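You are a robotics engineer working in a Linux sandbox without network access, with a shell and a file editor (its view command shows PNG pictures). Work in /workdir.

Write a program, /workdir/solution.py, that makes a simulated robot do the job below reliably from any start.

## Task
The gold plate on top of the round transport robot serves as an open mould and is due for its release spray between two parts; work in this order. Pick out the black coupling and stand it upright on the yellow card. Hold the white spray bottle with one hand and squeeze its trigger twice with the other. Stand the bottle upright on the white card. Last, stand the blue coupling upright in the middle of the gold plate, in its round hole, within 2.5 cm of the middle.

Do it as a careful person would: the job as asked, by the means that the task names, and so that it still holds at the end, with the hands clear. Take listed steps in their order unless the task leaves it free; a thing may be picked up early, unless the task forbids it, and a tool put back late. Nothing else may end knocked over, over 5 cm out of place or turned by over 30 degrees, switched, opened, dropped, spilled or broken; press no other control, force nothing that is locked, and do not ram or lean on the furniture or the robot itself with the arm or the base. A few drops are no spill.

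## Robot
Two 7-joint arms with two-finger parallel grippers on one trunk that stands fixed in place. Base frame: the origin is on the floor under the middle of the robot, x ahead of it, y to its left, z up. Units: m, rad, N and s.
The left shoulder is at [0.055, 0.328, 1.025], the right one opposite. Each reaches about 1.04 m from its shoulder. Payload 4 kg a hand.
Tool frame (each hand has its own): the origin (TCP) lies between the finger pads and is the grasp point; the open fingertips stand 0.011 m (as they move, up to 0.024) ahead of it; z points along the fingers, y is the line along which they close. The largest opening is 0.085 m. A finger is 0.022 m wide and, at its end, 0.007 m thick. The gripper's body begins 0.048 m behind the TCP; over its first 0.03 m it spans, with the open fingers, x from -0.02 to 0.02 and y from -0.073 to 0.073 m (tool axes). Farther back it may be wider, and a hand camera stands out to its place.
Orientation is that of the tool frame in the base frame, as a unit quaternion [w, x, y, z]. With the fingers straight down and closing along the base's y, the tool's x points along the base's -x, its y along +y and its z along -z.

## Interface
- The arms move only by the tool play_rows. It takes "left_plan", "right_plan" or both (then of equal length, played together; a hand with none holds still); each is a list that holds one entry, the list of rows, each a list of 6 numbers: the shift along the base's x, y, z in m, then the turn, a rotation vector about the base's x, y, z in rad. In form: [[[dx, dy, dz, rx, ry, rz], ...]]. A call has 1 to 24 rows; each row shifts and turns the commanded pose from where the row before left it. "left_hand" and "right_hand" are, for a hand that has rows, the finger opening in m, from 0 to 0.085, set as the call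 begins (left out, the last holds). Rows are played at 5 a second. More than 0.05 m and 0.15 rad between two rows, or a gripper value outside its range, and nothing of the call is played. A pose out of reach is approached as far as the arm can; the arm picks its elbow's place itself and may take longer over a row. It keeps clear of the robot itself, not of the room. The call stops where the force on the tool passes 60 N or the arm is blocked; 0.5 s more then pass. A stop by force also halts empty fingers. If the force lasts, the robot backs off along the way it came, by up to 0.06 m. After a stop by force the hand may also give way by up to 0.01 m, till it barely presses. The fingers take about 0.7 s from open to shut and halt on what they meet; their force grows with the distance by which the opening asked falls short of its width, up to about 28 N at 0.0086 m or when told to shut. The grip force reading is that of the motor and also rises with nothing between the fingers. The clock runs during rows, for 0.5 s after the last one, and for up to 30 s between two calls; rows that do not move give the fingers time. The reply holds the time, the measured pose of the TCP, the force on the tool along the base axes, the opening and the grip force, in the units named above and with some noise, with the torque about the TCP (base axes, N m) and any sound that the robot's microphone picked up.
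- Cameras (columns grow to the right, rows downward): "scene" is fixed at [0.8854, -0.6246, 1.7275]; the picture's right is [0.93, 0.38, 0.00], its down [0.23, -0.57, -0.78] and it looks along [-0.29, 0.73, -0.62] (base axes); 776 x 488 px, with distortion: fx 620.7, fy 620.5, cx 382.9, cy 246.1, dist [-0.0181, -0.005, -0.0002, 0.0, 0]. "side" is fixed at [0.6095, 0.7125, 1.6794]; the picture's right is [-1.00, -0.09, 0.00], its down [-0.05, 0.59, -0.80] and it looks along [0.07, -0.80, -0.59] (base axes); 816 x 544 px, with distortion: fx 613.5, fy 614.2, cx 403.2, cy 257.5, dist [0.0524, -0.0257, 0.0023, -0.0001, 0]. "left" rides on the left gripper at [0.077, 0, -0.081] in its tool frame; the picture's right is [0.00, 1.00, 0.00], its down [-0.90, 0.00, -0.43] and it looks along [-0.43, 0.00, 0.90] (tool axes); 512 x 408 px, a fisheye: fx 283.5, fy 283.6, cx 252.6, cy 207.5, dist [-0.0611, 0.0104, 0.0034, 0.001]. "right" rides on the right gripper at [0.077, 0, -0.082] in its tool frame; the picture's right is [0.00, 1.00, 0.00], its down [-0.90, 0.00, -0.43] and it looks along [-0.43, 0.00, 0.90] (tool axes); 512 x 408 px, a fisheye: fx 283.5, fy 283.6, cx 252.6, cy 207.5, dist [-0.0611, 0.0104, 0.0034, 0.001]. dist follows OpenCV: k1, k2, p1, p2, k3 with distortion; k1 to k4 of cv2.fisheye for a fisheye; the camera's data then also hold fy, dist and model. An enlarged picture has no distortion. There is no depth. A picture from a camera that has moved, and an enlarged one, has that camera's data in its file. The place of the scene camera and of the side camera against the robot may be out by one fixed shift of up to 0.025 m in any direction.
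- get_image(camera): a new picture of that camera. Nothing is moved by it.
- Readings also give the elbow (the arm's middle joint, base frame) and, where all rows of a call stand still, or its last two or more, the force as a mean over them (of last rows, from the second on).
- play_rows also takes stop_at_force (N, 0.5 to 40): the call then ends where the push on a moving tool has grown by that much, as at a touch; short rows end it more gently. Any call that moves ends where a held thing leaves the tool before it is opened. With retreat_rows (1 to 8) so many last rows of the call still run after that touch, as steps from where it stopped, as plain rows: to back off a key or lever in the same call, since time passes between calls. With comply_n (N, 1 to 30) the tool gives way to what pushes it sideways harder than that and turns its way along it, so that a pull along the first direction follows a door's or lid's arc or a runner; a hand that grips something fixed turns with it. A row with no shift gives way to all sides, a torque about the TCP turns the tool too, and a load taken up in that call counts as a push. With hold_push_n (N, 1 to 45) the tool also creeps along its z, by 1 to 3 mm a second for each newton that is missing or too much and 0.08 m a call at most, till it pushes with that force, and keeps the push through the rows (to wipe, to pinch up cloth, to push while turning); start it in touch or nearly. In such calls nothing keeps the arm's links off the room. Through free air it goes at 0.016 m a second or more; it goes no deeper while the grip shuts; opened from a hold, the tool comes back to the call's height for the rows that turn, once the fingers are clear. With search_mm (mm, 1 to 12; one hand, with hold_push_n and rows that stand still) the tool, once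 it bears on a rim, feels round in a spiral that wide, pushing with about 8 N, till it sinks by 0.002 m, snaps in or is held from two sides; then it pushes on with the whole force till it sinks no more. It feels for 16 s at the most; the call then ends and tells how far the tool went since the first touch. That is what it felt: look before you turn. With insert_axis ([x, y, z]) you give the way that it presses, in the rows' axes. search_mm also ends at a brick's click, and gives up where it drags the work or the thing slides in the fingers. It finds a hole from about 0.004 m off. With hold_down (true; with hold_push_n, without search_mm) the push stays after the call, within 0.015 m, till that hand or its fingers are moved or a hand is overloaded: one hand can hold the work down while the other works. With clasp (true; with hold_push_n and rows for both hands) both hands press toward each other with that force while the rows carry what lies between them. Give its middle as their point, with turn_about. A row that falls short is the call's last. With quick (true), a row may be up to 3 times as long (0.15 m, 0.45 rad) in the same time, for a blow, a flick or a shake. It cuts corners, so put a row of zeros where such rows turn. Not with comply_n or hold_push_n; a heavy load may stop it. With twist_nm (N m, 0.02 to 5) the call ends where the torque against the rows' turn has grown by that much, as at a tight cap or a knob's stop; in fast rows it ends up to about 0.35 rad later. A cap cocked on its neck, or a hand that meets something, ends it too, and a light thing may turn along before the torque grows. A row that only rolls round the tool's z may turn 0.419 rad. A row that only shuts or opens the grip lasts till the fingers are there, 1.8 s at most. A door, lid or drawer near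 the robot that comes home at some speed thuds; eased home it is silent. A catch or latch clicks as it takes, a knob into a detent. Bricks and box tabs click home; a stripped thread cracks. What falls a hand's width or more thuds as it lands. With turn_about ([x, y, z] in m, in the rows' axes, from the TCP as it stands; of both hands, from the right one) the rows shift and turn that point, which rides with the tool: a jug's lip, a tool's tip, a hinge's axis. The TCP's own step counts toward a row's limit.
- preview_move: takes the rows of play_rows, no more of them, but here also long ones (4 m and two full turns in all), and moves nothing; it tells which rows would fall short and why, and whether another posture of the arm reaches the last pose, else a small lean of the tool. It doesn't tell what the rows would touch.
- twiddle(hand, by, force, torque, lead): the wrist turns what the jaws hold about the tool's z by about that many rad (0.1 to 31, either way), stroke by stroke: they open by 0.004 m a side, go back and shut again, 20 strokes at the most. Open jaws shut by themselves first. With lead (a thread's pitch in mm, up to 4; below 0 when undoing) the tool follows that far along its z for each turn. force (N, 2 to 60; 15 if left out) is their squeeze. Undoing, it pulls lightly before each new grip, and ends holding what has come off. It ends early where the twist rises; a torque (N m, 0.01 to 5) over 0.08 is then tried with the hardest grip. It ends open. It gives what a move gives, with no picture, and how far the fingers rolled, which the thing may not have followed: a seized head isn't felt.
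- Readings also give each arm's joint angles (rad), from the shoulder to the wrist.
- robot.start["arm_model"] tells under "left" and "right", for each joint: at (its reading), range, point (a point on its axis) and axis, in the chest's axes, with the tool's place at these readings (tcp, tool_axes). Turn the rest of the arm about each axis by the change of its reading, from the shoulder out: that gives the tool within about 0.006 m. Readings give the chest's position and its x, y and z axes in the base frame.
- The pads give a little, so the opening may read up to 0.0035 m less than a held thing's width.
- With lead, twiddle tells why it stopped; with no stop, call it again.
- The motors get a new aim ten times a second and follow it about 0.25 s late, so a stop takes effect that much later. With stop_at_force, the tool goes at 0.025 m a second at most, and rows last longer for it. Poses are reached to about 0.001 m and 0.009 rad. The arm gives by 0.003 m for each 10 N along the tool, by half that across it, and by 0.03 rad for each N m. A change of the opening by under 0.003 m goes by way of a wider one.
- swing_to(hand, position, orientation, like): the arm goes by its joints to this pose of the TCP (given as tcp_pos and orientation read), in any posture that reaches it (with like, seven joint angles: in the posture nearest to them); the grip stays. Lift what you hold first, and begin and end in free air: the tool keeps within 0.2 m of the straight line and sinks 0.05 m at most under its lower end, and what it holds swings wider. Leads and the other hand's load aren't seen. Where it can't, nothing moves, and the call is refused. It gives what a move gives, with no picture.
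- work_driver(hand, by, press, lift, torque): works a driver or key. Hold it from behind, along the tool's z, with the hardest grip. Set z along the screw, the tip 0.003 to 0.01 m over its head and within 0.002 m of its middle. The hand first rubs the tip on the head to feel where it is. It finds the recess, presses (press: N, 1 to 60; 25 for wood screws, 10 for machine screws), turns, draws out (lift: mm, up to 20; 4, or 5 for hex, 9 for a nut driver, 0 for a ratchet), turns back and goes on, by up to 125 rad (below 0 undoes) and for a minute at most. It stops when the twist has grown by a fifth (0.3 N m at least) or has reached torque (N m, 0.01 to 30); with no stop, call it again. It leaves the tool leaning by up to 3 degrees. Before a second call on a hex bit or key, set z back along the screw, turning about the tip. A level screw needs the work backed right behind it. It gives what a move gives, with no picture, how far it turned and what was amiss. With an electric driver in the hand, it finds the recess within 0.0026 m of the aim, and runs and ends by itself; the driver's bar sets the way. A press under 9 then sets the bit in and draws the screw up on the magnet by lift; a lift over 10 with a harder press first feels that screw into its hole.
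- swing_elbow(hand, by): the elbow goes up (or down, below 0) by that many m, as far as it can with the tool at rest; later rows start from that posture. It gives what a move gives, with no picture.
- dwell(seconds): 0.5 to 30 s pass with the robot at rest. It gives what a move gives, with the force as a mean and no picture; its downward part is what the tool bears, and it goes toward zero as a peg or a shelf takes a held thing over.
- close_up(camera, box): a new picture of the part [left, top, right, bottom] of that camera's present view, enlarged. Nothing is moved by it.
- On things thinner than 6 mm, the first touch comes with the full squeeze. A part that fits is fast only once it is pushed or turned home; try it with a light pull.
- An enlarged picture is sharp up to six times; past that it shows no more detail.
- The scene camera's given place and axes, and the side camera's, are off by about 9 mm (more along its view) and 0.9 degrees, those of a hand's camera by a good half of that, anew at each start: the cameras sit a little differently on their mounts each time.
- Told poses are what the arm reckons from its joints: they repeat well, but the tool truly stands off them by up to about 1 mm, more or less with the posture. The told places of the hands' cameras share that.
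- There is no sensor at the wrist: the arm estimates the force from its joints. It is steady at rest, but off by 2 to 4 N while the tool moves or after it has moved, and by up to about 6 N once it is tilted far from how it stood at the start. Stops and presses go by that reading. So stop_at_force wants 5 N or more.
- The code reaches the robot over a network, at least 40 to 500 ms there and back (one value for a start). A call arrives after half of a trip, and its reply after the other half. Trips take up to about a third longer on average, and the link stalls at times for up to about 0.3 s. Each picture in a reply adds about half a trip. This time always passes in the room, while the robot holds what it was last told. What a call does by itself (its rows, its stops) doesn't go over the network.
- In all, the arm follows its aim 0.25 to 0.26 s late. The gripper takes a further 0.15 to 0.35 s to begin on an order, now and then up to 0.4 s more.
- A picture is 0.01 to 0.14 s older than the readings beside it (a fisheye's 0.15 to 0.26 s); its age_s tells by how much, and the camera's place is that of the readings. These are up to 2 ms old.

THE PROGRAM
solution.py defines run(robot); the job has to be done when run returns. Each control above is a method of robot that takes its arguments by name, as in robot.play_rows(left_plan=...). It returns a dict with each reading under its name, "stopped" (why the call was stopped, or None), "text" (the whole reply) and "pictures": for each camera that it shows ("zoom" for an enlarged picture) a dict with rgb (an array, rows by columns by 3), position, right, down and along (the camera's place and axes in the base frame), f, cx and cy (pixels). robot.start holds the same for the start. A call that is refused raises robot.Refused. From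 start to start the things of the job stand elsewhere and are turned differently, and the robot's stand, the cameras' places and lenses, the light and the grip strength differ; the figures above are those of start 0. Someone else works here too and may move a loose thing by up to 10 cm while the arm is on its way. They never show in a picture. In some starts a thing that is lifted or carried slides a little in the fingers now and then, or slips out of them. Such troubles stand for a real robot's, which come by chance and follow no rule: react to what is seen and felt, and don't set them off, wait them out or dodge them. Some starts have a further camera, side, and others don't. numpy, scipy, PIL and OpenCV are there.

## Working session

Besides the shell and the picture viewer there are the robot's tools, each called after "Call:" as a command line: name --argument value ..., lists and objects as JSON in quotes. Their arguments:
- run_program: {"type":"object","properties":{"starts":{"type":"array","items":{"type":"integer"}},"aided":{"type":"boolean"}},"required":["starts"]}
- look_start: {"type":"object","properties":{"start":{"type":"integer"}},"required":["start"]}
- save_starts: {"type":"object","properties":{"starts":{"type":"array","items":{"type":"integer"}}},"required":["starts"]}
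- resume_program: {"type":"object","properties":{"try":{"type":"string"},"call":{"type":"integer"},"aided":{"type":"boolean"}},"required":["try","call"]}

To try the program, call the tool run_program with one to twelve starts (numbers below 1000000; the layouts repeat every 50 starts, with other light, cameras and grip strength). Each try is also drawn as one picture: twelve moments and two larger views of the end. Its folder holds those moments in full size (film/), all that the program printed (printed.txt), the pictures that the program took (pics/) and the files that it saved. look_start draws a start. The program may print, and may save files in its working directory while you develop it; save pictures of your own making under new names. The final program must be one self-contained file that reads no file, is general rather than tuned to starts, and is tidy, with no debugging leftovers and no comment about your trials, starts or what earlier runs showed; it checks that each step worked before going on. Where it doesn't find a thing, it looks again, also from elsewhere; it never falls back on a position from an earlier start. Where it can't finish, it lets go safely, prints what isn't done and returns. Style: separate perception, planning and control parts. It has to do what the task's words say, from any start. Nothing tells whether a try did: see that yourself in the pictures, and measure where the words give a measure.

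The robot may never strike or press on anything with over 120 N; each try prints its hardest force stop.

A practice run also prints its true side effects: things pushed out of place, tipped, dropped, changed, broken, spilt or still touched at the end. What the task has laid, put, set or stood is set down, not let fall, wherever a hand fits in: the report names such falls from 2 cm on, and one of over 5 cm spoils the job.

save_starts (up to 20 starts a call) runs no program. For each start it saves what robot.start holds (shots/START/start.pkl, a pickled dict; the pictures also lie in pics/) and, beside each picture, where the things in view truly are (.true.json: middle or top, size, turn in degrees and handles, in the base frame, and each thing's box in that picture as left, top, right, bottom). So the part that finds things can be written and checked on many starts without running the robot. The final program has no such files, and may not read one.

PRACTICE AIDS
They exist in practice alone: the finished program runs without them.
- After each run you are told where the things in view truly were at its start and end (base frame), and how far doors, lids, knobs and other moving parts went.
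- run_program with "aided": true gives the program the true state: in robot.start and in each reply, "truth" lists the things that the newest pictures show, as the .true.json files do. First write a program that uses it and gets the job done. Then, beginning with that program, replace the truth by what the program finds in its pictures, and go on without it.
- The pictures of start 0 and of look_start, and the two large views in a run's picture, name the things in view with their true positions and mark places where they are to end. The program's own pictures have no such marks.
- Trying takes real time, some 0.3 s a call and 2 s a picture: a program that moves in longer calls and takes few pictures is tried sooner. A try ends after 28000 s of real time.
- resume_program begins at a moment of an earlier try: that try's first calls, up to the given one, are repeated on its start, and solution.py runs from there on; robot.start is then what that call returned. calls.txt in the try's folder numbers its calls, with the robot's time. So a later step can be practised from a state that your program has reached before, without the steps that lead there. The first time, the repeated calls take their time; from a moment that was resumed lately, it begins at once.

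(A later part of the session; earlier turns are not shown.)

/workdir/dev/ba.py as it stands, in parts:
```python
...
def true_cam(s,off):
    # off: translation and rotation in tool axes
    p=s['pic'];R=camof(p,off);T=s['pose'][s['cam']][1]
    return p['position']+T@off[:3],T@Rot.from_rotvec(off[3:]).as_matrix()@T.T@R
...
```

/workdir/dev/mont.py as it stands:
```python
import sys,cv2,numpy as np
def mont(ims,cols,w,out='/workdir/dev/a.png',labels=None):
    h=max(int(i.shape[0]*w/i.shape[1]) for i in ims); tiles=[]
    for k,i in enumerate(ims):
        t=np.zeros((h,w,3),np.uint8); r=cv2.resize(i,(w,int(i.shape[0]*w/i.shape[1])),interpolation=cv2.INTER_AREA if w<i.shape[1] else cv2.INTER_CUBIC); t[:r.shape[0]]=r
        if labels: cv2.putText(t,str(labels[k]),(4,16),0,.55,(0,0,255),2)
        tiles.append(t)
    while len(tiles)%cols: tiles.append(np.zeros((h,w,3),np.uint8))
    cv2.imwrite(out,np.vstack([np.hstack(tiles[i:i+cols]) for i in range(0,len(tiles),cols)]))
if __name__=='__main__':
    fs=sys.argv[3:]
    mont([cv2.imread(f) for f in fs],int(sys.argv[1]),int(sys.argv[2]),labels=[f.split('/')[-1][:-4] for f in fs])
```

Call:
run_program --starts '[0,1,2,3,4,5,6,7,9,10,11,13]' --aided true

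```text
start 0: the program ran to its end; ended at 24 s after 8 calls; force stops 0; side effects: none; picture: runs/006_start0/film.png
truly, at the start (base frame, m): black coupling middle [0.764, 0.097, 1.075], turned 0.0 degrees; index card middle [0.48, 0.15, 1.041], turned -48.0 degrees; spray bottle middle [0.955, -0.002, 1.175], turned 68.0 degrees; spray bottle trigger middle [0.941, -0.036, 1.265], turned to -0.0 degrees (shut 0.0, open 20.0); index card middle [0.57, -0.173, 1.041], turned 174.0 degrees; blue coupling middle [0.567, 0.028, 1.067], turned -88.0 degrees; large tool plate middle [0.755, 0.1, 1.07], turned -20.0 degrees; load booking button middle [0.437, 0.326, 0.835], slid to -0.0 (shut 0.0, open 0.004); transport robot power switch middle [0.488, 0.377, 0.835], turned to 90.0 degrees (shut 0.0, open 90.0)
truly, at the end (base frame, m): black coupling middle [0.764, 0.097, 1.075], turned 0.0 degrees; index card middle [0.48, 0.15, 1.041], turned -48.0 degrees; spray bottle middle [0.955, -0.002, 1.175], turned 68.0 degrees; spray bottle trigger middle [0.941, -0.036, 1.265], turned to -0.0 degrees (shut 0.0, open 20.0); index card middle [0.57, -0.173, 1.041], turned 174.0 degrees; blue coupling middle [0.567, 0.028, 1.067], turned -88.0 degrees; large tool plate middle [0.755, 0.1, 1.07], turned -20.0 degrees
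truly, parts that move: spray bottle trigger turns from 0 (shut) to 20 (open) degrees: -0 at the start, -0 to -0 on the way, -0 at the end; load booking button slides from 0 (shut) to 4 (open) mm: -0 at the start, -0 to -0 on the way, -0 at the end; transport robot power switch turns from 0 (shut) to 90 (open) degrees: 90 at the start, 90 to 90 on the way, 90 at the end

start 1: the program ran to its end; ended at 15 s after 8 calls; force stops 0; side effects: none; picture: runs/006_start1/film.png
truly, at the start (base frame, m): black coupling middle [0.754, 0.02, 1.075], turned -45.0 degrees; index card middle [0.535, 0.187, 1.041], turned 146.0 degrees; spray bottle middle [0.655, -0.139, 1.175], turned 123.0 degrees; spray bottle trigger middle [0.676, -0.169, 1.265], turned to -0.0 degrees (shut 0.0, open 20.0); index card middle [0.523, -0.078, 1.041], turned -96.0 degrees; blue coupling middle [0.659, 0.334, 1.067], turned -171.0 degrees; large tool plate middle [0.75, 0.028, 1.07], turned -65.0 degrees
truly, at the end (base frame, m): black coupling middle [0.754, 0.02, 1.075], turned -45.0 degrees; index card middle [0.535, 0.187, 1.041], turned 146.0 degrees; spray bottle middle [0.655, -0.139, 1.175], turned 123.0 degrees; spray bottle trigger middle [0.676, -0.169, 1.265], turned to -0.0 degrees (shut 0.0, open 20.0); index card middle [0.523, -0.078, 1.041], turned -96.0 degrees; blue coupling middle [0.659, 0.334, 1.067], turned -171.0 degrees; large tool plate middle [0.75, 0.028, 1.07], turned -65.0 degrees
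truly, parts that move: spray bottle trigger turns from 0 (shut) to 20 (open) degrees: -0 at the start, -0 to -0 on the way, -0 at the end

start 2: the program ran to its end; ended at 26 s after 8 calls; force stops 0; side effects: none; picture: runs/006_start2/film.png
truly, at the start (base frame, m): black coupling middle [0.774, 0.071, 1.075], turned -45.0 degrees; index card middle [0.573, 0.148, 1.041], turned 45.0 degrees; spray bottle middle [0.717, -0.163, 1.175], turned -90.0 degrees; spray bottle trigger middle [0.717, -0.126, 1.265], turned to -0.0 degrees (shut 0.0, open 20.0); index card middle [0.569, -0.108, 1.041], turned 39.0 degrees; blue coupling middle [0.701, 0.247, 1.067], turned -45.0 degrees; large tool plate middle [0.77, 0.079, 1.07], turned -65.0 degrees
truly, at the end (base frame, m): black coupling middle [0.774, 0.071, 1.075], turned -45.0 degrees; index card middle [0.573, 0.148, 1.041], turned 45.0 degrees; spray bottle middle [0.717, -0.163, 1.175], turned -90.0 degrees; spray bottle trigger middle [0.717, -0.126, 1.265], turned to -0.0 degrees (shut 0.0, open 20.0); index card middle [0.569, -0.108, 1.041], turned 39.0 degrees; blue coupling middle [0.701, 0.247, 1.067], turned -45.0 degrees; large tool plate middle [0.77, 0.079, 1.07], turned -65.0 degrees
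truly, parts that move: spray bottle trigger turns from 0 (shut) to 20 (open) degrees: -0 at the start, -0 to -0 on the way, -0 at the end

start 3: the program ran to its end; ended at 13 s after 8 calls; force stops 0; side effects: none; picture: runs/006_start3/film.png
truly, at the start (base frame, m): black coupling middle [0.788, 0.129, 1.075], turned -45.0 degrees; index card middle [0.509, 0.028, 1.041], turned -135.0 degrees; spray bottle middle [0.887, -0.084, 1.175], turned 118.0 degrees; spray bottle trigger middle [0.904, -0.116, 1.265], turned to -0.0 degrees (shut 0.0, open 20.0); index card middle [0.564, -0.187, 1.041], turned 51.0 degrees; blue coupling middle [0.552, 0.15, 1.067], turned -178.0 degrees; large tool plate middle [0.784, 0.137, 1.07], turned -65.0 degrees
truly, at the end (base frame, m): black coupling middle [0.788, 0.129, 1.075], turned -45.0 degrees; index card middle [0.509, 0.028, 1.041], turned -135.0 degrees; spray bottle middle [0.887, -0.084, 1.175], turned 118.0 degrees; spray bottle trigger middle [0.904, -0.116, 1.265], turned to -0.0 degrees (shut 0.0, open 20.0); index card middle [0.564, -0.187, 1.041], turned 51.0 degrees; blue coupling middle [0.552, 0.15, 1.067], turned -178.0 degrees; large tool plate middle [0.784, 0.137, 1.07], turned -65.0 degrees
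truly, parts that move: spray bottle trigger turns from 0 (shut) to 20 (open) degrees: -0 at the start, -0 to -0 on the way, -0 at the end

start 4: the program ran to its end; ended at 25 s after 8 calls; force stops 0; side effects: none; picture: runs/006_start4/film.png
truly, at the start (base frame, m): black coupling middle [0.771, 0.182, 1.075], turned -45.0 degrees; index card middle [0.574, 0.051, 1.041], turned -67.0 degrees; spray bottle middle [0.691, -0.263, 1.175], turned 88.0 degrees; spray bottle trigger middle [0.69, -0.299, 1.265], turned to -0.0 degrees (shut 0.0, open 20.0); index card middle [0.55, -0.161, 1.041], turned -74.0 degrees; blue coupling middle [0.651, 0.335, 1.067], turned -66.0 degrees; large tool plate middle [0.767, 0.191, 1.07], turned -65.0 degrees
truly, at the end (base frame, m): black coupling middle [0.771, 0.182, 1.075], turned -45.0 degrees; index card middle [0.574, 0.051, 1.041], turned -67.0 degrees; spray bottle middle [0.691, -0.263, 1.175], turned 88.0 degrees; spray bottle trigger middle [0.69, -0.299, 1.265], turned to -0.0 degrees (shut 0.0, open 20.0); index card middle [0.55, -0.161, 1.041], turned -74.0 degrees; blue coupling middle [0.651, 0.335, 1.067], turned -66.0 degrees; large tool plate middle [0.767, 0.191, 1.07], turned -65.0 degrees
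truly, parts that move: spray bottle trigger turns from 0 (shut) to 20 (open) degrees: -0 at the start, -0 to -0 on the way, -0 at the end

start 5: the program ran to its end; ended at 13 s after 8 calls; force stops 0; side effects: none; picture: runs/006_start5/film.png
truly, at the start (base frame, m): black coupling middle [0.724, 0.065, 1.075], turned -45.0 degrees; index card middle [0.477, 0.007, 1.041], turned 46.0 degrees; spray bottle middle [0.822, -0.195, 1.175], turned -52.0 degrees; spray bottle trigger middle [0.799, -0.166, 1.265], turned to -0.0 degrees (shut 0.0, open 20.0); index card middle [0.61, -0.081, 1.041], turned -43.0 degrees; blue coupling middle [0.742, 0.291, 1.067], turned -29.0 degrees; large tool plate middle [0.72, 0.074, 1.07], turned -65.0 degrees
truly, at the end (base frame, m): black coupling middle [0.724, 0.065, 1.075], turned -45.0 degrees; index card middle [0.477, 0.007, 1.041], turned 46.0 degrees; spray bottle middle [0.822, -0.195, 1.175], turned -52.0 degrees; spray bottle trigger middle [0.799, -0.166, 1.265], turned to -0.0 degrees (shut 0.0, open 20.0); index card middle [0.61, -0.081, 1.041], turned -43.0 degrees; blue coupling middle [0.742, 0.291, 1.067], turned -29.0 degrees; large tool plate middle [0.72, 0.074, 1.07], turned -65.0 degrees
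truly, parts that move: spray bottle trigger turns from 0 (shut) to 20 (open) degrees: -0 at the start, -0 to -0 on the way, -0 at the end

start 6: the program ran to its end; ended at 18 s after 8 calls; force stops 0; side effects: none; picture: runs/006_start6/film.png
truly, at the start (base frame, m): black coupling middle [0.789, 0.13, 1.075], turned -45.0 degrees; index card middle [0.506, 0.056, 1.041], turned -102.0 degrees; spray bottle middle [0.712, -0.195, 1.175], turned 7.0 degrees; spray bottle trigger middle [0.675, -0.2, 1.265], turned to -0.0 degrees (shut 0.0, open 20.0); index card middle [0.569, -0.119, 1.041], turned 174.0 degrees; blue coupling middle [0.669, 0.269, 1.067], turned -21.0 degrees; large tool plate middle [0.785, 0.139, 1.07], turned -65.0 degrees
truly, at the end (base frame, m): black coupling middle [0.789, 0.13, 1.075], turned -45.0 degrees; index card middle [0.506, 0.056, 1.041], turned -102.0 degrees; spray bottle middle [0.712, -0.195, 1.175], turned 7.0 degrees; spray bottle trigger middle [0.675, -0.2, 1.265], turned to -0.0 degrees (shut 0.0, open 20.0); index card middle [0.569, -0.119, 1.041], turned 174.0 degrees; blue coupling middle [0.669, 0.269, 1.067], turned -21.0 degrees; large tool plate middle [0.785, 0.139, 1.07], turned -65.0 degrees
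truly, parts that move: spray bottle trigger turns from 0 (shut) to 20 (open) degrees: -0 at the start, -0 to -0 on the way, -0 at the end

start 7: the program ran to its end; ended at 19 s after 8 calls; force stops 0; side effects: none; picture: runs/006_start7/film.png
truly, at the start (base frame, m): black coupling middle [0.813, 0.225, 1.075], turned -45.0 degrees; index card middle [0.669, 0.122, 1.041], turned -42.0 degrees; spray bottle middle [0.689, -0.153, 1.175], turned -107.0 degrees; spray bottle trigger middle [0.7, -0.118, 1.265], turned to -0.0 degrees (shut 0.0, open 20.0); index card middle [0.57, 0.008, 1.041], turned -32.0 degrees; blue coupling middle [0.74, 0.401, 1.067], turned -45.0 degrees; large tool plate middle [0.809, 0.233, 1.07], turned -65.0 degrees
truly, at the end (base frame, m): black coupling middle [0.813, 0.225, 1.075], turned -45.0 degrees; index card middle [0.669, 0.122, 1.041], turned -42.0 degrees; spray bottle middle [0.689, -0.153, 1.175], turned -107.0 degrees; spray bottle trigger middle [0.7, -0.118, 1.265], turned to -0.0 degrees (shut 0.0, open 20.0); index card middle [0.57, 0.008, 1.041], turned -32.0 degrees; blue coupling middle [0.74, 0.401, 1.067], turned -45.0 degrees; large tool plate middle [0.809, 0.233, 1.07], turned -65.0 degrees
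truly, parts that move: spray bottle trigger turns from 0 (shut) to 20 (open) degrees: -0 at the start, -0 to -0 on the way, -0 at the end

start 9: the program ran to its end; ended at 23 s after 8 calls; force stops 0; side effects: none; picture: runs/006_start9/film.png
truly, at the start (base frame, m): black coupling middle [0.616, -0.012, 1.075], turned 0.0 degrees; index card middle [0.42, -0.099, 1.041], turned 90.0 degrees; spray bottle middle [0.874, -0.194, 1.175], turned 142.0 degrees; spray bottle trigger middle [0.903, -0.216, 1.265], turned to -0.0 degrees (shut 0.0, open 20.0); index card middle [0.493, -0.227, 1.041], turned 0.0 degrees; blue coupling middle [0.48, 0.211, 1.067], turned 64.0 degrees; large tool plate middle [0.607, -0.009, 1.07], turned -20.0 degrees; load booking button middle [0.387, 0.276, 0.835], slid to -0.0 (shut 0.0, open 0.004); transport robot power switch middle [0.438, 0.327, 0.835], turned to 90.0 degrees (shut 0.0, open 90.0)
truly, at the end (base frame, m): black coupling middle [0.616, -0.012, 1.075], turned 0.0 degrees; index card middle [0.42, -0.099, 1.041], turned 90.0 degrees; spray bottle middle [0.874, -0.194, 1.175], turned 142.0 degrees; spray bottle trigger middle [0.903, -0.216, 1.265], turned to -0.0 degrees (shut 0.0, open 20.0); index card middle [0.493, -0.227, 1.041], turned 0.0 degrees; blue coupling middle [0.48, 0.211, 1.067], turned 64.0 degrees; large tool plate middle [0.607, -0.009, 1.07], turned -20.0 degrees
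truly, parts that move: spray bottle trigger turns from 0 (shut) to 20 (open) degrees: -0 at the start, -0 to -0 on the way, -0 at the end; load booking button slides from 0 (shut) to 4 (open) mm: -0 at the start, -0 to -0 on the way, -0 at the end; transport robot power switch turns from 0 (shut) to 90 (open) degrees: 90 at the start, 90 to 90 on the way, 90 at the end

start 10: the program ran to its end; ended at 13 s after 8 calls; force stops 0; side effects: none; picture: runs/006_start10/film.png
truly, at the start (base frame, m): black coupling middle [0.612, 0.023, 1.075], turned -45.0 degrees; index card middle [0.412, 0.1, 1.041], turned 45.0 degrees; spray bottle middle [0.756, -0.152, 1.175], turned -16.0 degrees; spray bottle trigger middle [0.72, -0.142, 1.265], turned to -0.0 degrees (shut 0.0, open 20.0); index card middle [0.454, -0.154, 1.041], turned -45.0 degrees; blue coupling middle [0.706, 0.286, 1.067], turned 106.0 degrees; large tool plate middle [0.608, 0.032, 1.07], turned -65.0 degrees
truly, at the end (base frame, m): black coupling middle [0.612, 0.023, 1.075], turned -45.0 degrees; index card middle [0.412, 0.1, 1.041], turned 45.0 degrees; spray bottle middle [0.756, -0.152, 1.175], turned -16.0 degrees; spray bottle trigger middle [0.72, -0.142, 1.265], turned to -0.0 degrees (shut 0.0, open 20.0); index card middle [0.454, -0.154, 1.041], turned -45.0 degrees; blue coupling middle [0.706, 0.286, 1.067], turned 106.0 degrees; large tool plate middle [0.608, 0.032, 1.07], turned -65.0 degrees
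truly, parts that move: spray bottle trigger turns from 0 (shut) to 20 (open) degrees: -0 at the start, -0 to -0 on the way, -0 at the end

start 11: the program ran to its end; ended at 21 s after 8 calls; force stops 0; side effects: none; picture: runs/006_start11/film.png
truly, at the start (base frame, m): black coupling middle [0.648, -0.011, 1.075], turned -45.0 degrees; index card middle [0.405, -0.018, 1.041], turned 137.0 degrees; spray bottle middle [0.721, -0.311, 1.175], turned -25.0 degrees; spray bottle trigger middle [0.688, -0.296, 1.265], turned to -0.0 degrees (shut 0.0, open 20.0); index card middle [0.496, -0.173, 1.041], turned -84.0 degrees; blue coupling middle [0.523, 0.133, 1.067], turned 61.0 degrees; large tool plate middle [0.644, -0.003, 1.07], turned -65.0 degrees
truly, at the end (base frame, m): black coupling middle [0.648, -0.011, 1.075], turned -45.0 degrees; index card middle [0.405, -0.018, 1.041], turned 137.0 degrees; spray bottle middle [0.721, -0.311, 1.175], turned -25.0 degrees; spray bottle trigger middle [0.688, -0.296, 1.265], turned to -0.0 degrees (shut 0.0, open 20.0); index card middle [0.496, -0.173, 1.041], turned -84.0 degrees; blue coupling middle [0.523, 0.133, 1.067], turned 61.0 degrees; large tool plate middle [0.644, -0.003, 1.07], turned -65.0 degrees
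truly, parts that move: spray bottle trigger turns from 0 (shut) to 20 (open) degrees: -0 at the start, -0 to -0 on the way, -0 at the end

start 13: the program ran to its end; ended at 19 s after 8 calls; force stops 0; side effects: none; picture: runs/006_start13/film.png
truly, at the start (base frame, m): black coupling middle [0.717, 0.058, 1.075], turned -45.0 degrees; index card middle [0.405, 0.032, 1.041], turned 144.0 degrees; spray bottle middle [0.817, -0.119, 1.175], turned -105.0 degrees; spray bottle trigger middle [0.827, -0.083, 1.265], turned to -0.0 degrees (shut 0.0, open 20.0); index card middle [0.551, -0.235, 1.041], turned -93.0 degrees; blue coupling middle [0.593, 0.21, 1.067], turned -121.0 degrees; large tool plate middle [0.713, 0.067, 1.07], turned -65.0 degrees
truly, at the end (base frame, m): black coupling middle [0.717, 0.058, 1.075], turned -45.0 degrees; index card middle [0.405, 0.032, 1.041], turned 144.0 degrees; spray bottle middle [0.817, -0.119, 1.175], turned -105.0 degrees; spray bottle trigger middle [0.827, -0.083, 1.265], turned to -0.0 degrees (shut 0.0, open 20.0); index card middle [0.551, -0.235, 1.041], turned -93.0 degrees; blue coupling middle [0.593, 0.21, 1.067], turned -121.0 degrees; large tool plate middle [0.713, 0.067, 1.07], turned -65.0 degrees
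truly, parts that move: spray bottle trigger turns from 0 (shut) to 20 (open) degrees: -0 at the start, -0 to -0 on the way, -0 at the end
```

```bash
cd /workdir; cat > dev/gcal.py <<'E'
import pickle,sys,glob,numpy as np,cv2
sys.path.insert(0,'/workdir/dev')
from ba import *
from mont import mont
from scipy.ndimage import map_coordinates as mc
# par: ztip, zrear, yin, ys0, ys1, xtop, xbot, h1(x,y,z), h2(x,y,z), r
P0=np.array([.011,-.0265,.0425,.0437,.0497,.011,-.011, .0195,.034,-.050,.0195,.027,-.060,.0018])
def feats(par,holes=True):
    zt,zr,yi,y0,y1,xt,xb=par[:7];P=[];N=[];K=[]
    def line(a,b,n,k,tag):
        for t in np.linspace(0,1,k): P.append(np.array(a)*(1-t)+np.array(b)*t);N.append(n);K.append(tag)
    line((xt,y0,zr+.002),(xt,y0,zt-.004),(0,1,0),10,0)
    line((xt,y1,zr+.002),(xt,y1,zt-.012),(0,-1,0),6,1)
    line((xb,yi,zr+.002),(xb,yi,zt-.005),(-1,0,0),10,2)
    line((xb+.005,yi,zt),(xt-.005,yi,zt),(0,0,1),6,3)
    line((xt,y0+.0015,zr),(xt,y1-.0015,zr),(0,0,1),3,4)
    if holes:
      for j,h in enumerate((par[7:10],par[10:13])):
        for a in np.arange(12)*np.pi/6: d=np.array([0,np.cos(a),np.sin(a)]);P.append(h+par[13]*d);N.append(d);K.append(5+j)
    P=np.array(P);N=np.array(N,float);m=np.array([1,-1,1])
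    return np.vstack([P,P*m]),np.vstack([N,N*m]),np.array(K+K)
def proj(s,X,off):
    t,T=s['pose'][s['cam']];c,R=true_cam(s,off);q=(t+X@T.T-c)@R;p=s['pic']
    return q[...,:2]/q[...,2:]*p['f']+[p['cx'],p['cy']]
def L(s,sg): return cv2.GaussianBlur(np.log(s['pic']['rgb'].astype(np.float32).mean(2)+12),(0,0),sg)
def samp(I,uv): return mc(I,[uv[...,1],uv[...,0]],order=1,mode='nearest')
def coarse(s,P,N):
    I=L(s,1.5);g=np.arange(-.016,.0161,.001);G=np.stack(np.meshgrid(g,g,g),-1).reshape(-1,1,3)
    a=proj(s,P+.0012*N-G,np.zeros(6));b=proj(s,P-.0012*N-G,np.zeros(6))
    sc=np.tanh((samp(I,a)-samp(I,b))/.4).mean(1);return np.r_[G[sc.argmax(),0],0,0,0],sc.max()
def measure(s,P,N,off,rng):
    I=L(s,.8);u=proj(s,P,off);Tn=np.cross(N,[1.,0,0]) 
    # edge direction: perpendicular to N within the face
    Tn[np.abs(N[:,0])>.9]=[0,0,1];k=(np.abs(N[:,2])>.99)&(np.abs(np.abs(P[:,1])-.0425)<.001)&(P[:,2]>0);Tn[k]=[1,0,0]
    t=proj(s,P+1e-4*Tn,off)-u;n=np.c_[-t[:,1],t[:,0]];n/=np.linalg.norm(n,axis=1)[:,None]
    n*=np.sign(((proj(s,P+1e-4*N,off)-u)*n).sum(1))[:,None]
    d=np.arange(-rng,rng+.01,.2);pr=u[:,None]+d[None,:,None]*n[:,None]
    g=np.exp(samp(I,pr+.6*n[:,None]))-np.exp(samp(I,pr-.6*n[:,None]));g/=np.exp(samp(I,u))[:,None];k=g.argmax(1);w=(g.max(1)>.05)&(k>0)&(k<len(d)-1)
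    return u+d[k][:,None]*n,n,w
def refine(s,P,N,off):
    for rng in(4,3,2):
        m,n,w=measure(s,P,N,off,rng)
        r=least_squares(lambda x:np.r_[((proj(s,P,x)-m)*n).sum(1)*w/.4,x[:3]/.005,x[3:]/.008],off,loss='soft_l1',x_scale=.01);off=r.x
    return off,np.sqrt(np.mean(r.fun[:-6][w]**2))*.4,w.mean()
def load():
    S=[]
    for d in sorted(glob.glob('/workdir/runs/00[456]_*')):
        A=pickle.load(open(d+'/shots.pkl','rb'))
        for h in('left','right'):
            s=[s for s in A if s['tag']=='fingers' and s['cam']==h][0];s['d']=d;S.append(s)
    return S
if __name__=='__main__':
    S=load();P,N,K=feats(P0,False);ims=[];offs=[];H=[]
    for s in S:
        o,sc=coarse(s,P,N);o,rms,fr=refine(s,P,N,o);offs.append(o)
        I=L(s,1.);bh=cv2.morphologyEx(I,cv2.MORPH_BLACKHAT,cv2.getStructuringElement(cv2.MORPH_ELLIPSE,(35,35)))
        print(s['d'][-11:],s['cam'],round(sc,2),(o[:3]*1e3).round(1),np.degrees(o[3:]).round(2),round(rms,2),round(fr,2))
        im=(255*(s['pic']['rgb'][:,:,::-1]/255.)**.6).astype(np.uint8).copy()
        for u in proj(s,feats(P0)[0],o): cv2.circle(im,tuple(np.round(u).astype(int)),1,(0,0,255),-1)
        ims.append(im[100:470])
    offs=np.array(offs);print('mean',offs.mean(0),'sd',offs.std(0));pickle.dump(offs,open('/workdir/dev/offs.pkl','wb'))
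    mont(ims[8:14],3,512)
E
python3 dev/gcal.py
```

```text
/004_start8 left 0.85 [-0.7 -1.   7.6] [ 0.01 -0.61 -1.08] 0.56 0.86
/004_start8 right 0.74 [ 3.9 -4.4 -1.1] [-0.03 -0.42 -0.56] 0.78 0.96
005_start22 left 0.89 [-5.9  5.  -1.9] [-0.38 -0.93 -0.34] 0.34 0.83
005_start22 right 0.81 [-5.2 -0.2  6.6] [-0.02  0.08 -0.31] 0.39 0.81
005_start38 left 0.86 [-11.3  -3.7  -0.9] [-0.23 -0.58 -0.5 ] 0.48 0.83
005_start38 right 0.89 [-6.6  7.6  5.3] [ 0.06 -0.24 -0.29] 0.57 0.8
/005_start8 left 0.88 [-0.8 -1.   7.5] [-0.02 -0.54 -1.03] 0.39 0.83
/005_start8 right 0.77 [ 3.2 -5.4 -1.2] [-0.23 -0.19 -0.88] 0.59 0.83
/006_start0 left 0.79 [-3.  -1.5  7.5] [ 0.57 -0.14 -0.47] 0.62 0.87
/006_start0 right 0.82 [-0.1  1.7  2.6] [-0.23 -0.42 -0.11] 0.64 0.91
/006_start1 left 0.86 [-1.9  2.7  7.6] [ 0.16 -0.25 -0.4 ] 0.64 0.87
/006_start1 right 0.84 [1.7 1.3 3.3] [ 0.01 -0.73  0.13] 0.75 0.91
006_start10 left 0.82 [ 3.9 -2.7 -3.2] [ 0.07 -0.15 -0.65] 0.81 0.99
006_start10 right 0.83 [ 1.9  1.7 -0.4] [ 0.09 -0.32 -0.14] 0.75 0.96
006_start11 left 0.83 [-3.7 -0.9 11.4] [-0.3  -0.21 -0.05] 0.59 0.89
006_start11 right 0.77 [ 1.7  2.5 -5. ] [ 0.31 -0.03 -0.23] 0.78 1.0
006_start13 left 0.82 [  5.8  -4.7 -10.5] [-0.09 -0.47 -0.19] 0.77 0.99
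006_start13 right 0.82 [-0.9  2.2  1.6] [ 0.37 -0.69  0.24] 0.83 0.97
/006_start2 left 0.85 [-2.4 -3.1 -5.1] [-0.08 -0.04  0.15] 0.72 0.96
/006_start2 right 0.83 [0.5 2.2 1.2] [ 0.01  0.12 -0.24] 0.83 0.96
/006_start3 left 0.83 [-0.  -1.2  3. ] [-0.35 -0.35  0.37] 0.77 0.94
/006_start3 right 0.82 [-0.1 -0.8 -3.4] [-0.27 -0.77  0.15] 0.87 0.97
/006_start4 left 0.78 [  1.7  -0.7 -11.5] [ 0.31 -0.32 -0.25] 0.8 0.97
/006_start4 right 0.78 [ 6.6  4.1 -3.7] [-0.46  0.01 -0.35] 0.77 0.97
/006_start5 left 0.8 [ 6.8  3.2 -4.6] [-0.15 -0.04 -0.19] 0.78 0.97
/006_start5 right 0.74 [ 7.4  4.7 -8.5] [ 0.04  0.14 -1.09] 0.82 1.0
/006_start6 left 0.8 [ 4.  -4.6 -4. ] [ 0.06  0.02 -0.02] 0.7 0.97
/006_start6 right 0.83 [-5.9  3.3 -5.9] [ 0.02 -0.22 -0.1 ] 0.82 0.99
/006_start7 left 0.84 [-2.7 -0.3  1.7] [-0.37 -0.4   0.15] 0.59 0.91
/006_start7 right 0.8 [-0.3  2.6  2.3] [-0.87  0.59 -0.18] 0.7 0.93
/006_start9 left 0.86 [-1.5  3.6  8.8] [-0.39 -0.17  0.05] 0.75 0.9
/006_start9 right 0.83 [1.  2.9 5.3] [-0.55 -0.19 -0.23] 0.74 0.93
mean [-0.0001  0.0005  0.0004 -0.0016 -0.0046 -0.0047] sd [0.0042 0.0032 0.0057 0.005  0.0054 0.0064]
```

View /workdir/dev/a.png

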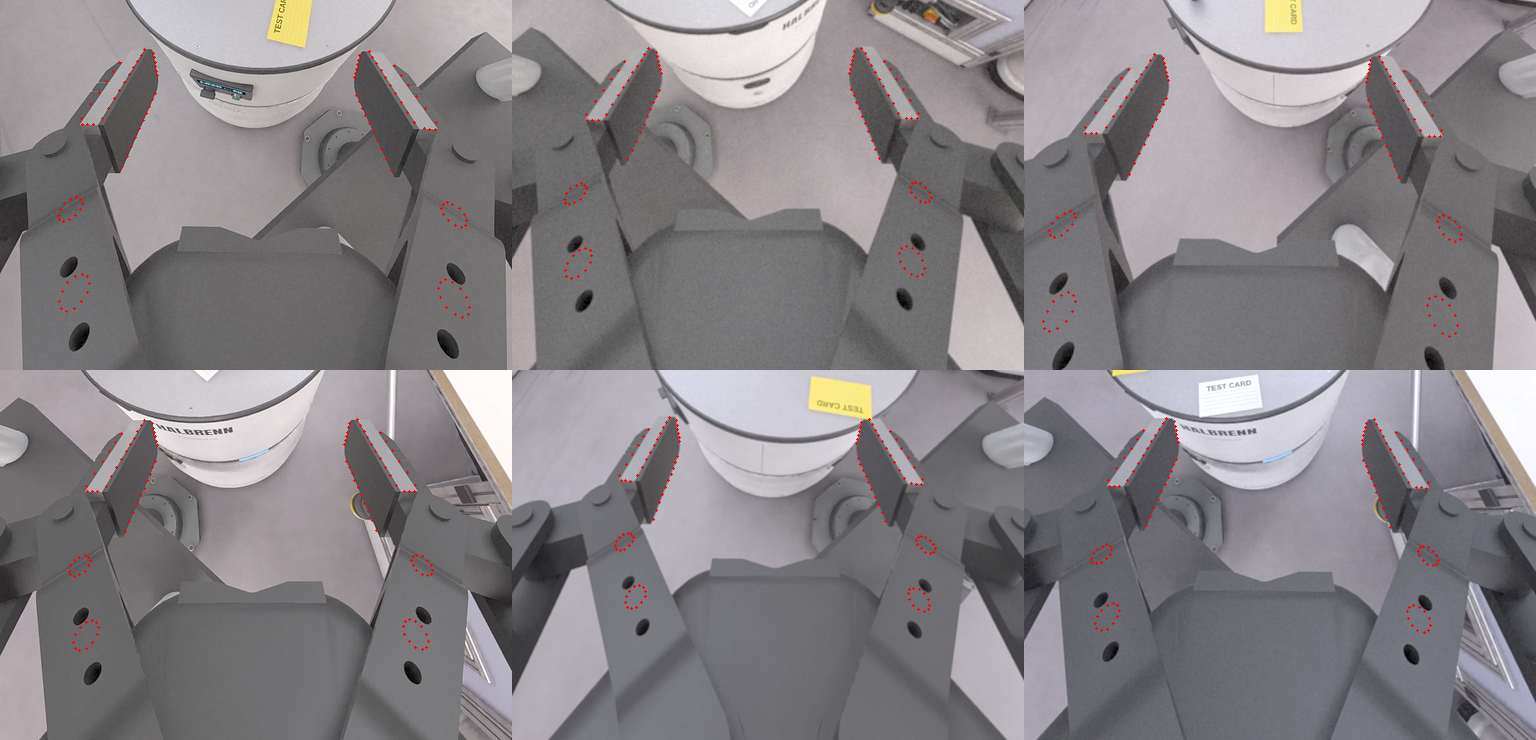

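```bash
cd /workdir; cat > dev/gcal2.py <<'E'
import sys;sys.path.insert(0,'/workdir/dev')
from gcal import *
from scipy.sparse import lil_matrix
S=load();offs=pickle.load(open('/workdir/dev/offs.pkl','rb'))
# nominal mounts over starts
M=[]
for k in range(40):
    st=pickle.load(open(f'/workdir/shots/{k}/start.pkl','rb'))
    for h in('left','right'):
        w,x,y,z=st[h+'_orientation'];T=Rot.from_quat([x,y,z,w]).as_matrix();p=st['pictures'][h]
        M.append(np.r_[T.T@(p['position']-st[h+'_tcp_pos']),T.T@p['along'],T.T@p['right'],p['f'],p['cx'],p['cy'],p['rgb'].shape[:2]])
M=np.array(M);print(M.mean(0),M.std(0),M.min(0),M.max(0),sep='\n')
g=np.stack(np.meshgrid(np.arange(.012,.024,.001),np.arange(.02,.04,.0005),np.arange(-.075,-.05,.0005)),-1).reshape(-1,3);sc=0
for s,o in zip(S,offs):
    I=L(s,4.)-L(s,12.)
    sc=sc+samp(I,proj(s,g,o))+samp(I,proj(s,g*[1,-1,1],o))
a=g[sc.argmin()];far=np.linalg.norm(proj(S[0],g,offs[0])-proj(S[0],a,offs[0]),axis=1)>25;b=g[far][sc[far].argmin()];print(a,b,sc.min(),sc[far].min())
par=P0.copy();par[7:10],par[10:13]=sorted([a,b],key=lambda v:-v[2]);par[13]=.0013
for it,rng in enumerate((6,5,3,2,2)):
    P,N,K=feats(par);ms=[measure(s,P,N,o,rng) for s,o in zip(S,offs)]
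    def f(x):
        P=feats(x[:14])[0];O=x[14:].reshape(-1,6)
        return np.concatenate([np.r_[((proj(s,P,o)-m)*n).sum(1)*w/.4,o[:3]/.005,o[3:]/.006] for s,o,(m,n,w) in zip(S,O,ms)]+[(x[:7]-P0[:7])/[.00003,.0005,.00003,.0005,.0005,.0001,.0001]])
    n1=len(P)+6;J=lil_matrix((n1*len(S)+7,14+6*len(S)));J[:,:14]=1
    for i in range(len(S)): J[i*n1:(i+1)*n1,14+6*i:20+6*i]=1
    r=least_squares(f,np.r_[par,offs.ravel()],jac_sparsity=J,loss='soft_l1',x_scale='jac',max_nfev=25);par=r.x[:14];offs=r.x[14:].reshape(-1,6)
    print((par*1e3).round(2),np.median(abs(r.fun))*.4)
R=r.fun[:-7].reshape(len(S),-1)[:,:-6]*.4;h=len(K)//2
print([(k,R[:,:h][:,K[:h]==k].mean().round(2),R[:,h:][:,K[:h]==k].mean().round(2),R[:,K==k].std().round(2)) for k in range(7)])
print('mean',offs.mean(0),'sd',offs.std(0))
for s,o in list(zip(S,offs))[:8]: print(s['d'][-11:],s['cam'],(o[:3]*1e3).round(1),np.degrees(o[3:]).round(2))
pickle.dump({(s['d'].split('/')[-1],s['cam']):o for s,o in zip(S,offs)},open('/workdir/dev/offs2.pkl','wb'))
E
python3 dev/gcal2.py
```

```text
[  0.0769  -0.      -0.0815  -0.4303   0.0003   0.9027   0.0002   1.      -0.0003 283.5    252.6    207.5    408.     512.    ]
[0.0007 0.0006 0.0004 0.001  0.001  0.0005 0.001  0.     0.0011 0.     0.     0.     0.     0.    ]
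[  0.0758  -0.0012  -0.0823  -0.432   -0.0019   0.9019  -0.0023   1.      -0.0032 283.5    252.6    207.5    408.     512.    ]
[  0.0796   0.0012  -0.0805  -0.4277   0.0024   0.904    0.0021   1.       0.0022 283.5    252.6    207.5    408.     512.    ]
[ 0.017   0.0245 -0.0635] [ 0.016   0.031  -0.0565] -49.613987 -41.55951
[ 11.   -26.53  42.5   44.04  49.01  11.   -11.    16.88  30.66 -56.79  16.85  24.86 -63.6    1.2 ] 0.16657863000117995
[ 11.   -26.52  42.5   44.05  49.03  10.99 -10.99  16.93  30.65 -56.81  16.94  24.84 -63.62   1.21] 0.16582592194541007
[ 11.   -26.51  42.5   44.06  49.03  10.98 -10.98  16.94  30.64 -56.81  16.94  24.84 -63.61   1.21] 0.18486786049667797
[ 11.   -26.53  42.5   44.04  49.01  10.99 -10.99  16.94  30.64 -56.82  16.94  24.83 -63.62   1.21] 0.18953207702123948
[ 11.   -26.52  42.5   44.05  49.02  10.99 -10.99  16.95  30.63 -56.82  16.96  24.83 -63.62   1.21] 0.19126436986337608
[(0, np.float64(-0.0), np.float64(0.01), np.float64(0.19)), (1, np.float64(0.0), np.float64(-0.01), np.float64(0.18)), (2, np.float64(-0.02), np.float64(0.02), np.float64(0.23)), (3, np.float64(-0.04), np.float64(0.03), np.float64(0.25)), (4, np.float64(-0.06), np.float64(0.05), np.float64(0.21)), (5, np.float64(-0.0), np.float64(0.03), np.float64(0.23)), (6, np.float64(-0.02), np.float64(-0.01), np.float64(0.25))]
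mean [-0.0002  0.0004 -0.     -0.0018 -0.0003 -0.0054] sd [0.0041 0.0033 0.0057 0.0055 0.0056 0.0065]
/004_start8 left [-0.4 -1.   7.3] [ 0.04 -0.54 -1.09]
/004_start8 right [ 3.7 -5.  -1.4] [-0.18 -0.16 -0.75]
005_start22 left [-6.   4.8 -2.5] [-0.42 -0.61 -0.43]
005_start22 right [-5.  -0.1  6.2] [ 0.04  0.25 -0.27]
005_start38 left [-11.5  -4.2  -1.5] [-0.35 -0.16 -0.68]
005_start38 right [-6.6  6.9  4.8] [-0.16  0.09 -0.53]
/005_start8 left [-0.6 -1.2  7.1] [-0.03 -0.4  -1.1 ]
/005_start8 right [ 3.5 -5.2 -1.5] [-0.18 -0.18 -0.78]
```

```bash
cd /workdir; cat > dev/rect.py <<'E'
import sys;sys.path.insert(0,'/workdir/dev')
from gcal import *
O=pickle.load(open('/workdir/dev/offs2.pkl','rb'))
def rect(s,off,o,a,b,ra,rb,res,step=.01):
    ga=np.arange(ra[0],ra[1],res);gb=np.arange(rb[1],rb[0],-res);A,B=np.meshgrid(ga,gb)
    X=o+A[...,None]*np.array(a)+B[...,None]*np.array(b);c,R=true_cam(s,off);q=(X-c)@R;p=s['pic'];uv=(q[...,:2]/q[...,2:]*p['f']+[p['cx'],p['cy']]).astype(np.float32)
    im=cv2.remap(p['rgb'][:,:,::-1],uv[...,0],uv[...,1],cv2.INTER_CUBIC);ov=im.copy()
    for v in np.arange(np.ceil(ra[0]/step)*step,ra[1],step):
        x=int(round((v-ra[0])/res));cv2.line(ov,(x,0),(x,9999),(0,255,0) if abs(v)>1e-6 else (0,0,255),1)
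    for v in np.arange(np.ceil(rb[0]/step)*step,rb[1],step):
        y=int(round((rb[1]-v)/res));cv2.line(ov,(0,y),(9999,y),(0,255,0) if abs(v)>1e-6 else (0,0,255),1)
    im=cv2.addWeighted(im,.7,ov,.3,0)
    for v in np.arange(np.ceil(ra[0]/step/2)*step*2,ra[1],step*2): cv2.putText(im,'%d'%round(v*1e3),(int((v-ra[0])/res)-8,12),0,.4,(0,0,255),1)
    for v in np.arange(np.ceil(rb[0]/step/2)*step*2,rb[1],step*2): cv2.putText(im,'%d'%round(v*1e3),(0,int((rb[1]-v)/res)+4),0,.4,(0,0,255),1)
    return im
if __name__=='__main__':
    A=pickle.load(open('/workdir/runs/004_start8/shots.pkl','rb'));B=[s for s in A if s['tag']=='bottle'];off=O[('004_start8','right')]
    n=np.array([-np.cos(np.radians(93)),-np.sin(np.radians(93)),0]);l=np.cross([0,0,1],n);o=np.array([.672,-.237,1.04])
    A5=pickle.load(open('/workdir/runs/005_start8/shots.pkl','rb'));B5=[s for s in A5 if s['tag']=='bottle']
    ims=[rect(B[0],off,o,n,[0,0,1],(-.075,.075),(-.01,.285),.0003),rect(B[1],off,o,n,[0,0,1],(-.075,.075),(-.01,.285),.0003),rect(B[3],off,o,l,[0,0,1],(-.05,.05),(-.01,.285),.0003),rect(B5[1],off,o,n,[0,0,1],(-.075,.075),(-.01,.285),.0003)]
    print([true_cam(s,off)[0] for s in (B[0],B[1],B[3],B5[1])])
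    cv2.imwrite('/workdir/dev/a.png',np.hstack(ims))
    Pl=[s for s in A if s['tag']=='plate'];off=O[('004_start8','left')];y=np.radians(-65);a=[np.cos(y),np.sin(y),0];b=[-np.sin(y),np.cos(y),0]
    ims=[]
    for z in (1.068,1.101):
        r=[rect(Pl[k],off,np.array([.703,.071,z]),a,b,(-.13,.11),(-.1,.1),.0004) for k in(1,3,6)];ims.append(np.hstack(r))
    print([true_cam(Pl[k],off)[0] for k in(1,3,6)])
    cv2.imwrite('/workdir/dev/b.png',np.vstack(ims))
E
python3 dev/rect.py
```

```text
[array([ 0.3342, -0.2676,  1.3194]), array([ 0.429 , -0.2463,  1.3177]), array([ 0.6254, -0.5684,  1.2767]), array([ 0.4804, -0.2658,  1.3247])]
[array([0.6596, 0.089 , 1.3401]), array([0.5759, 0.0267, 1.3079]), array([0.6024, 0.2887, 1.2393])]
```

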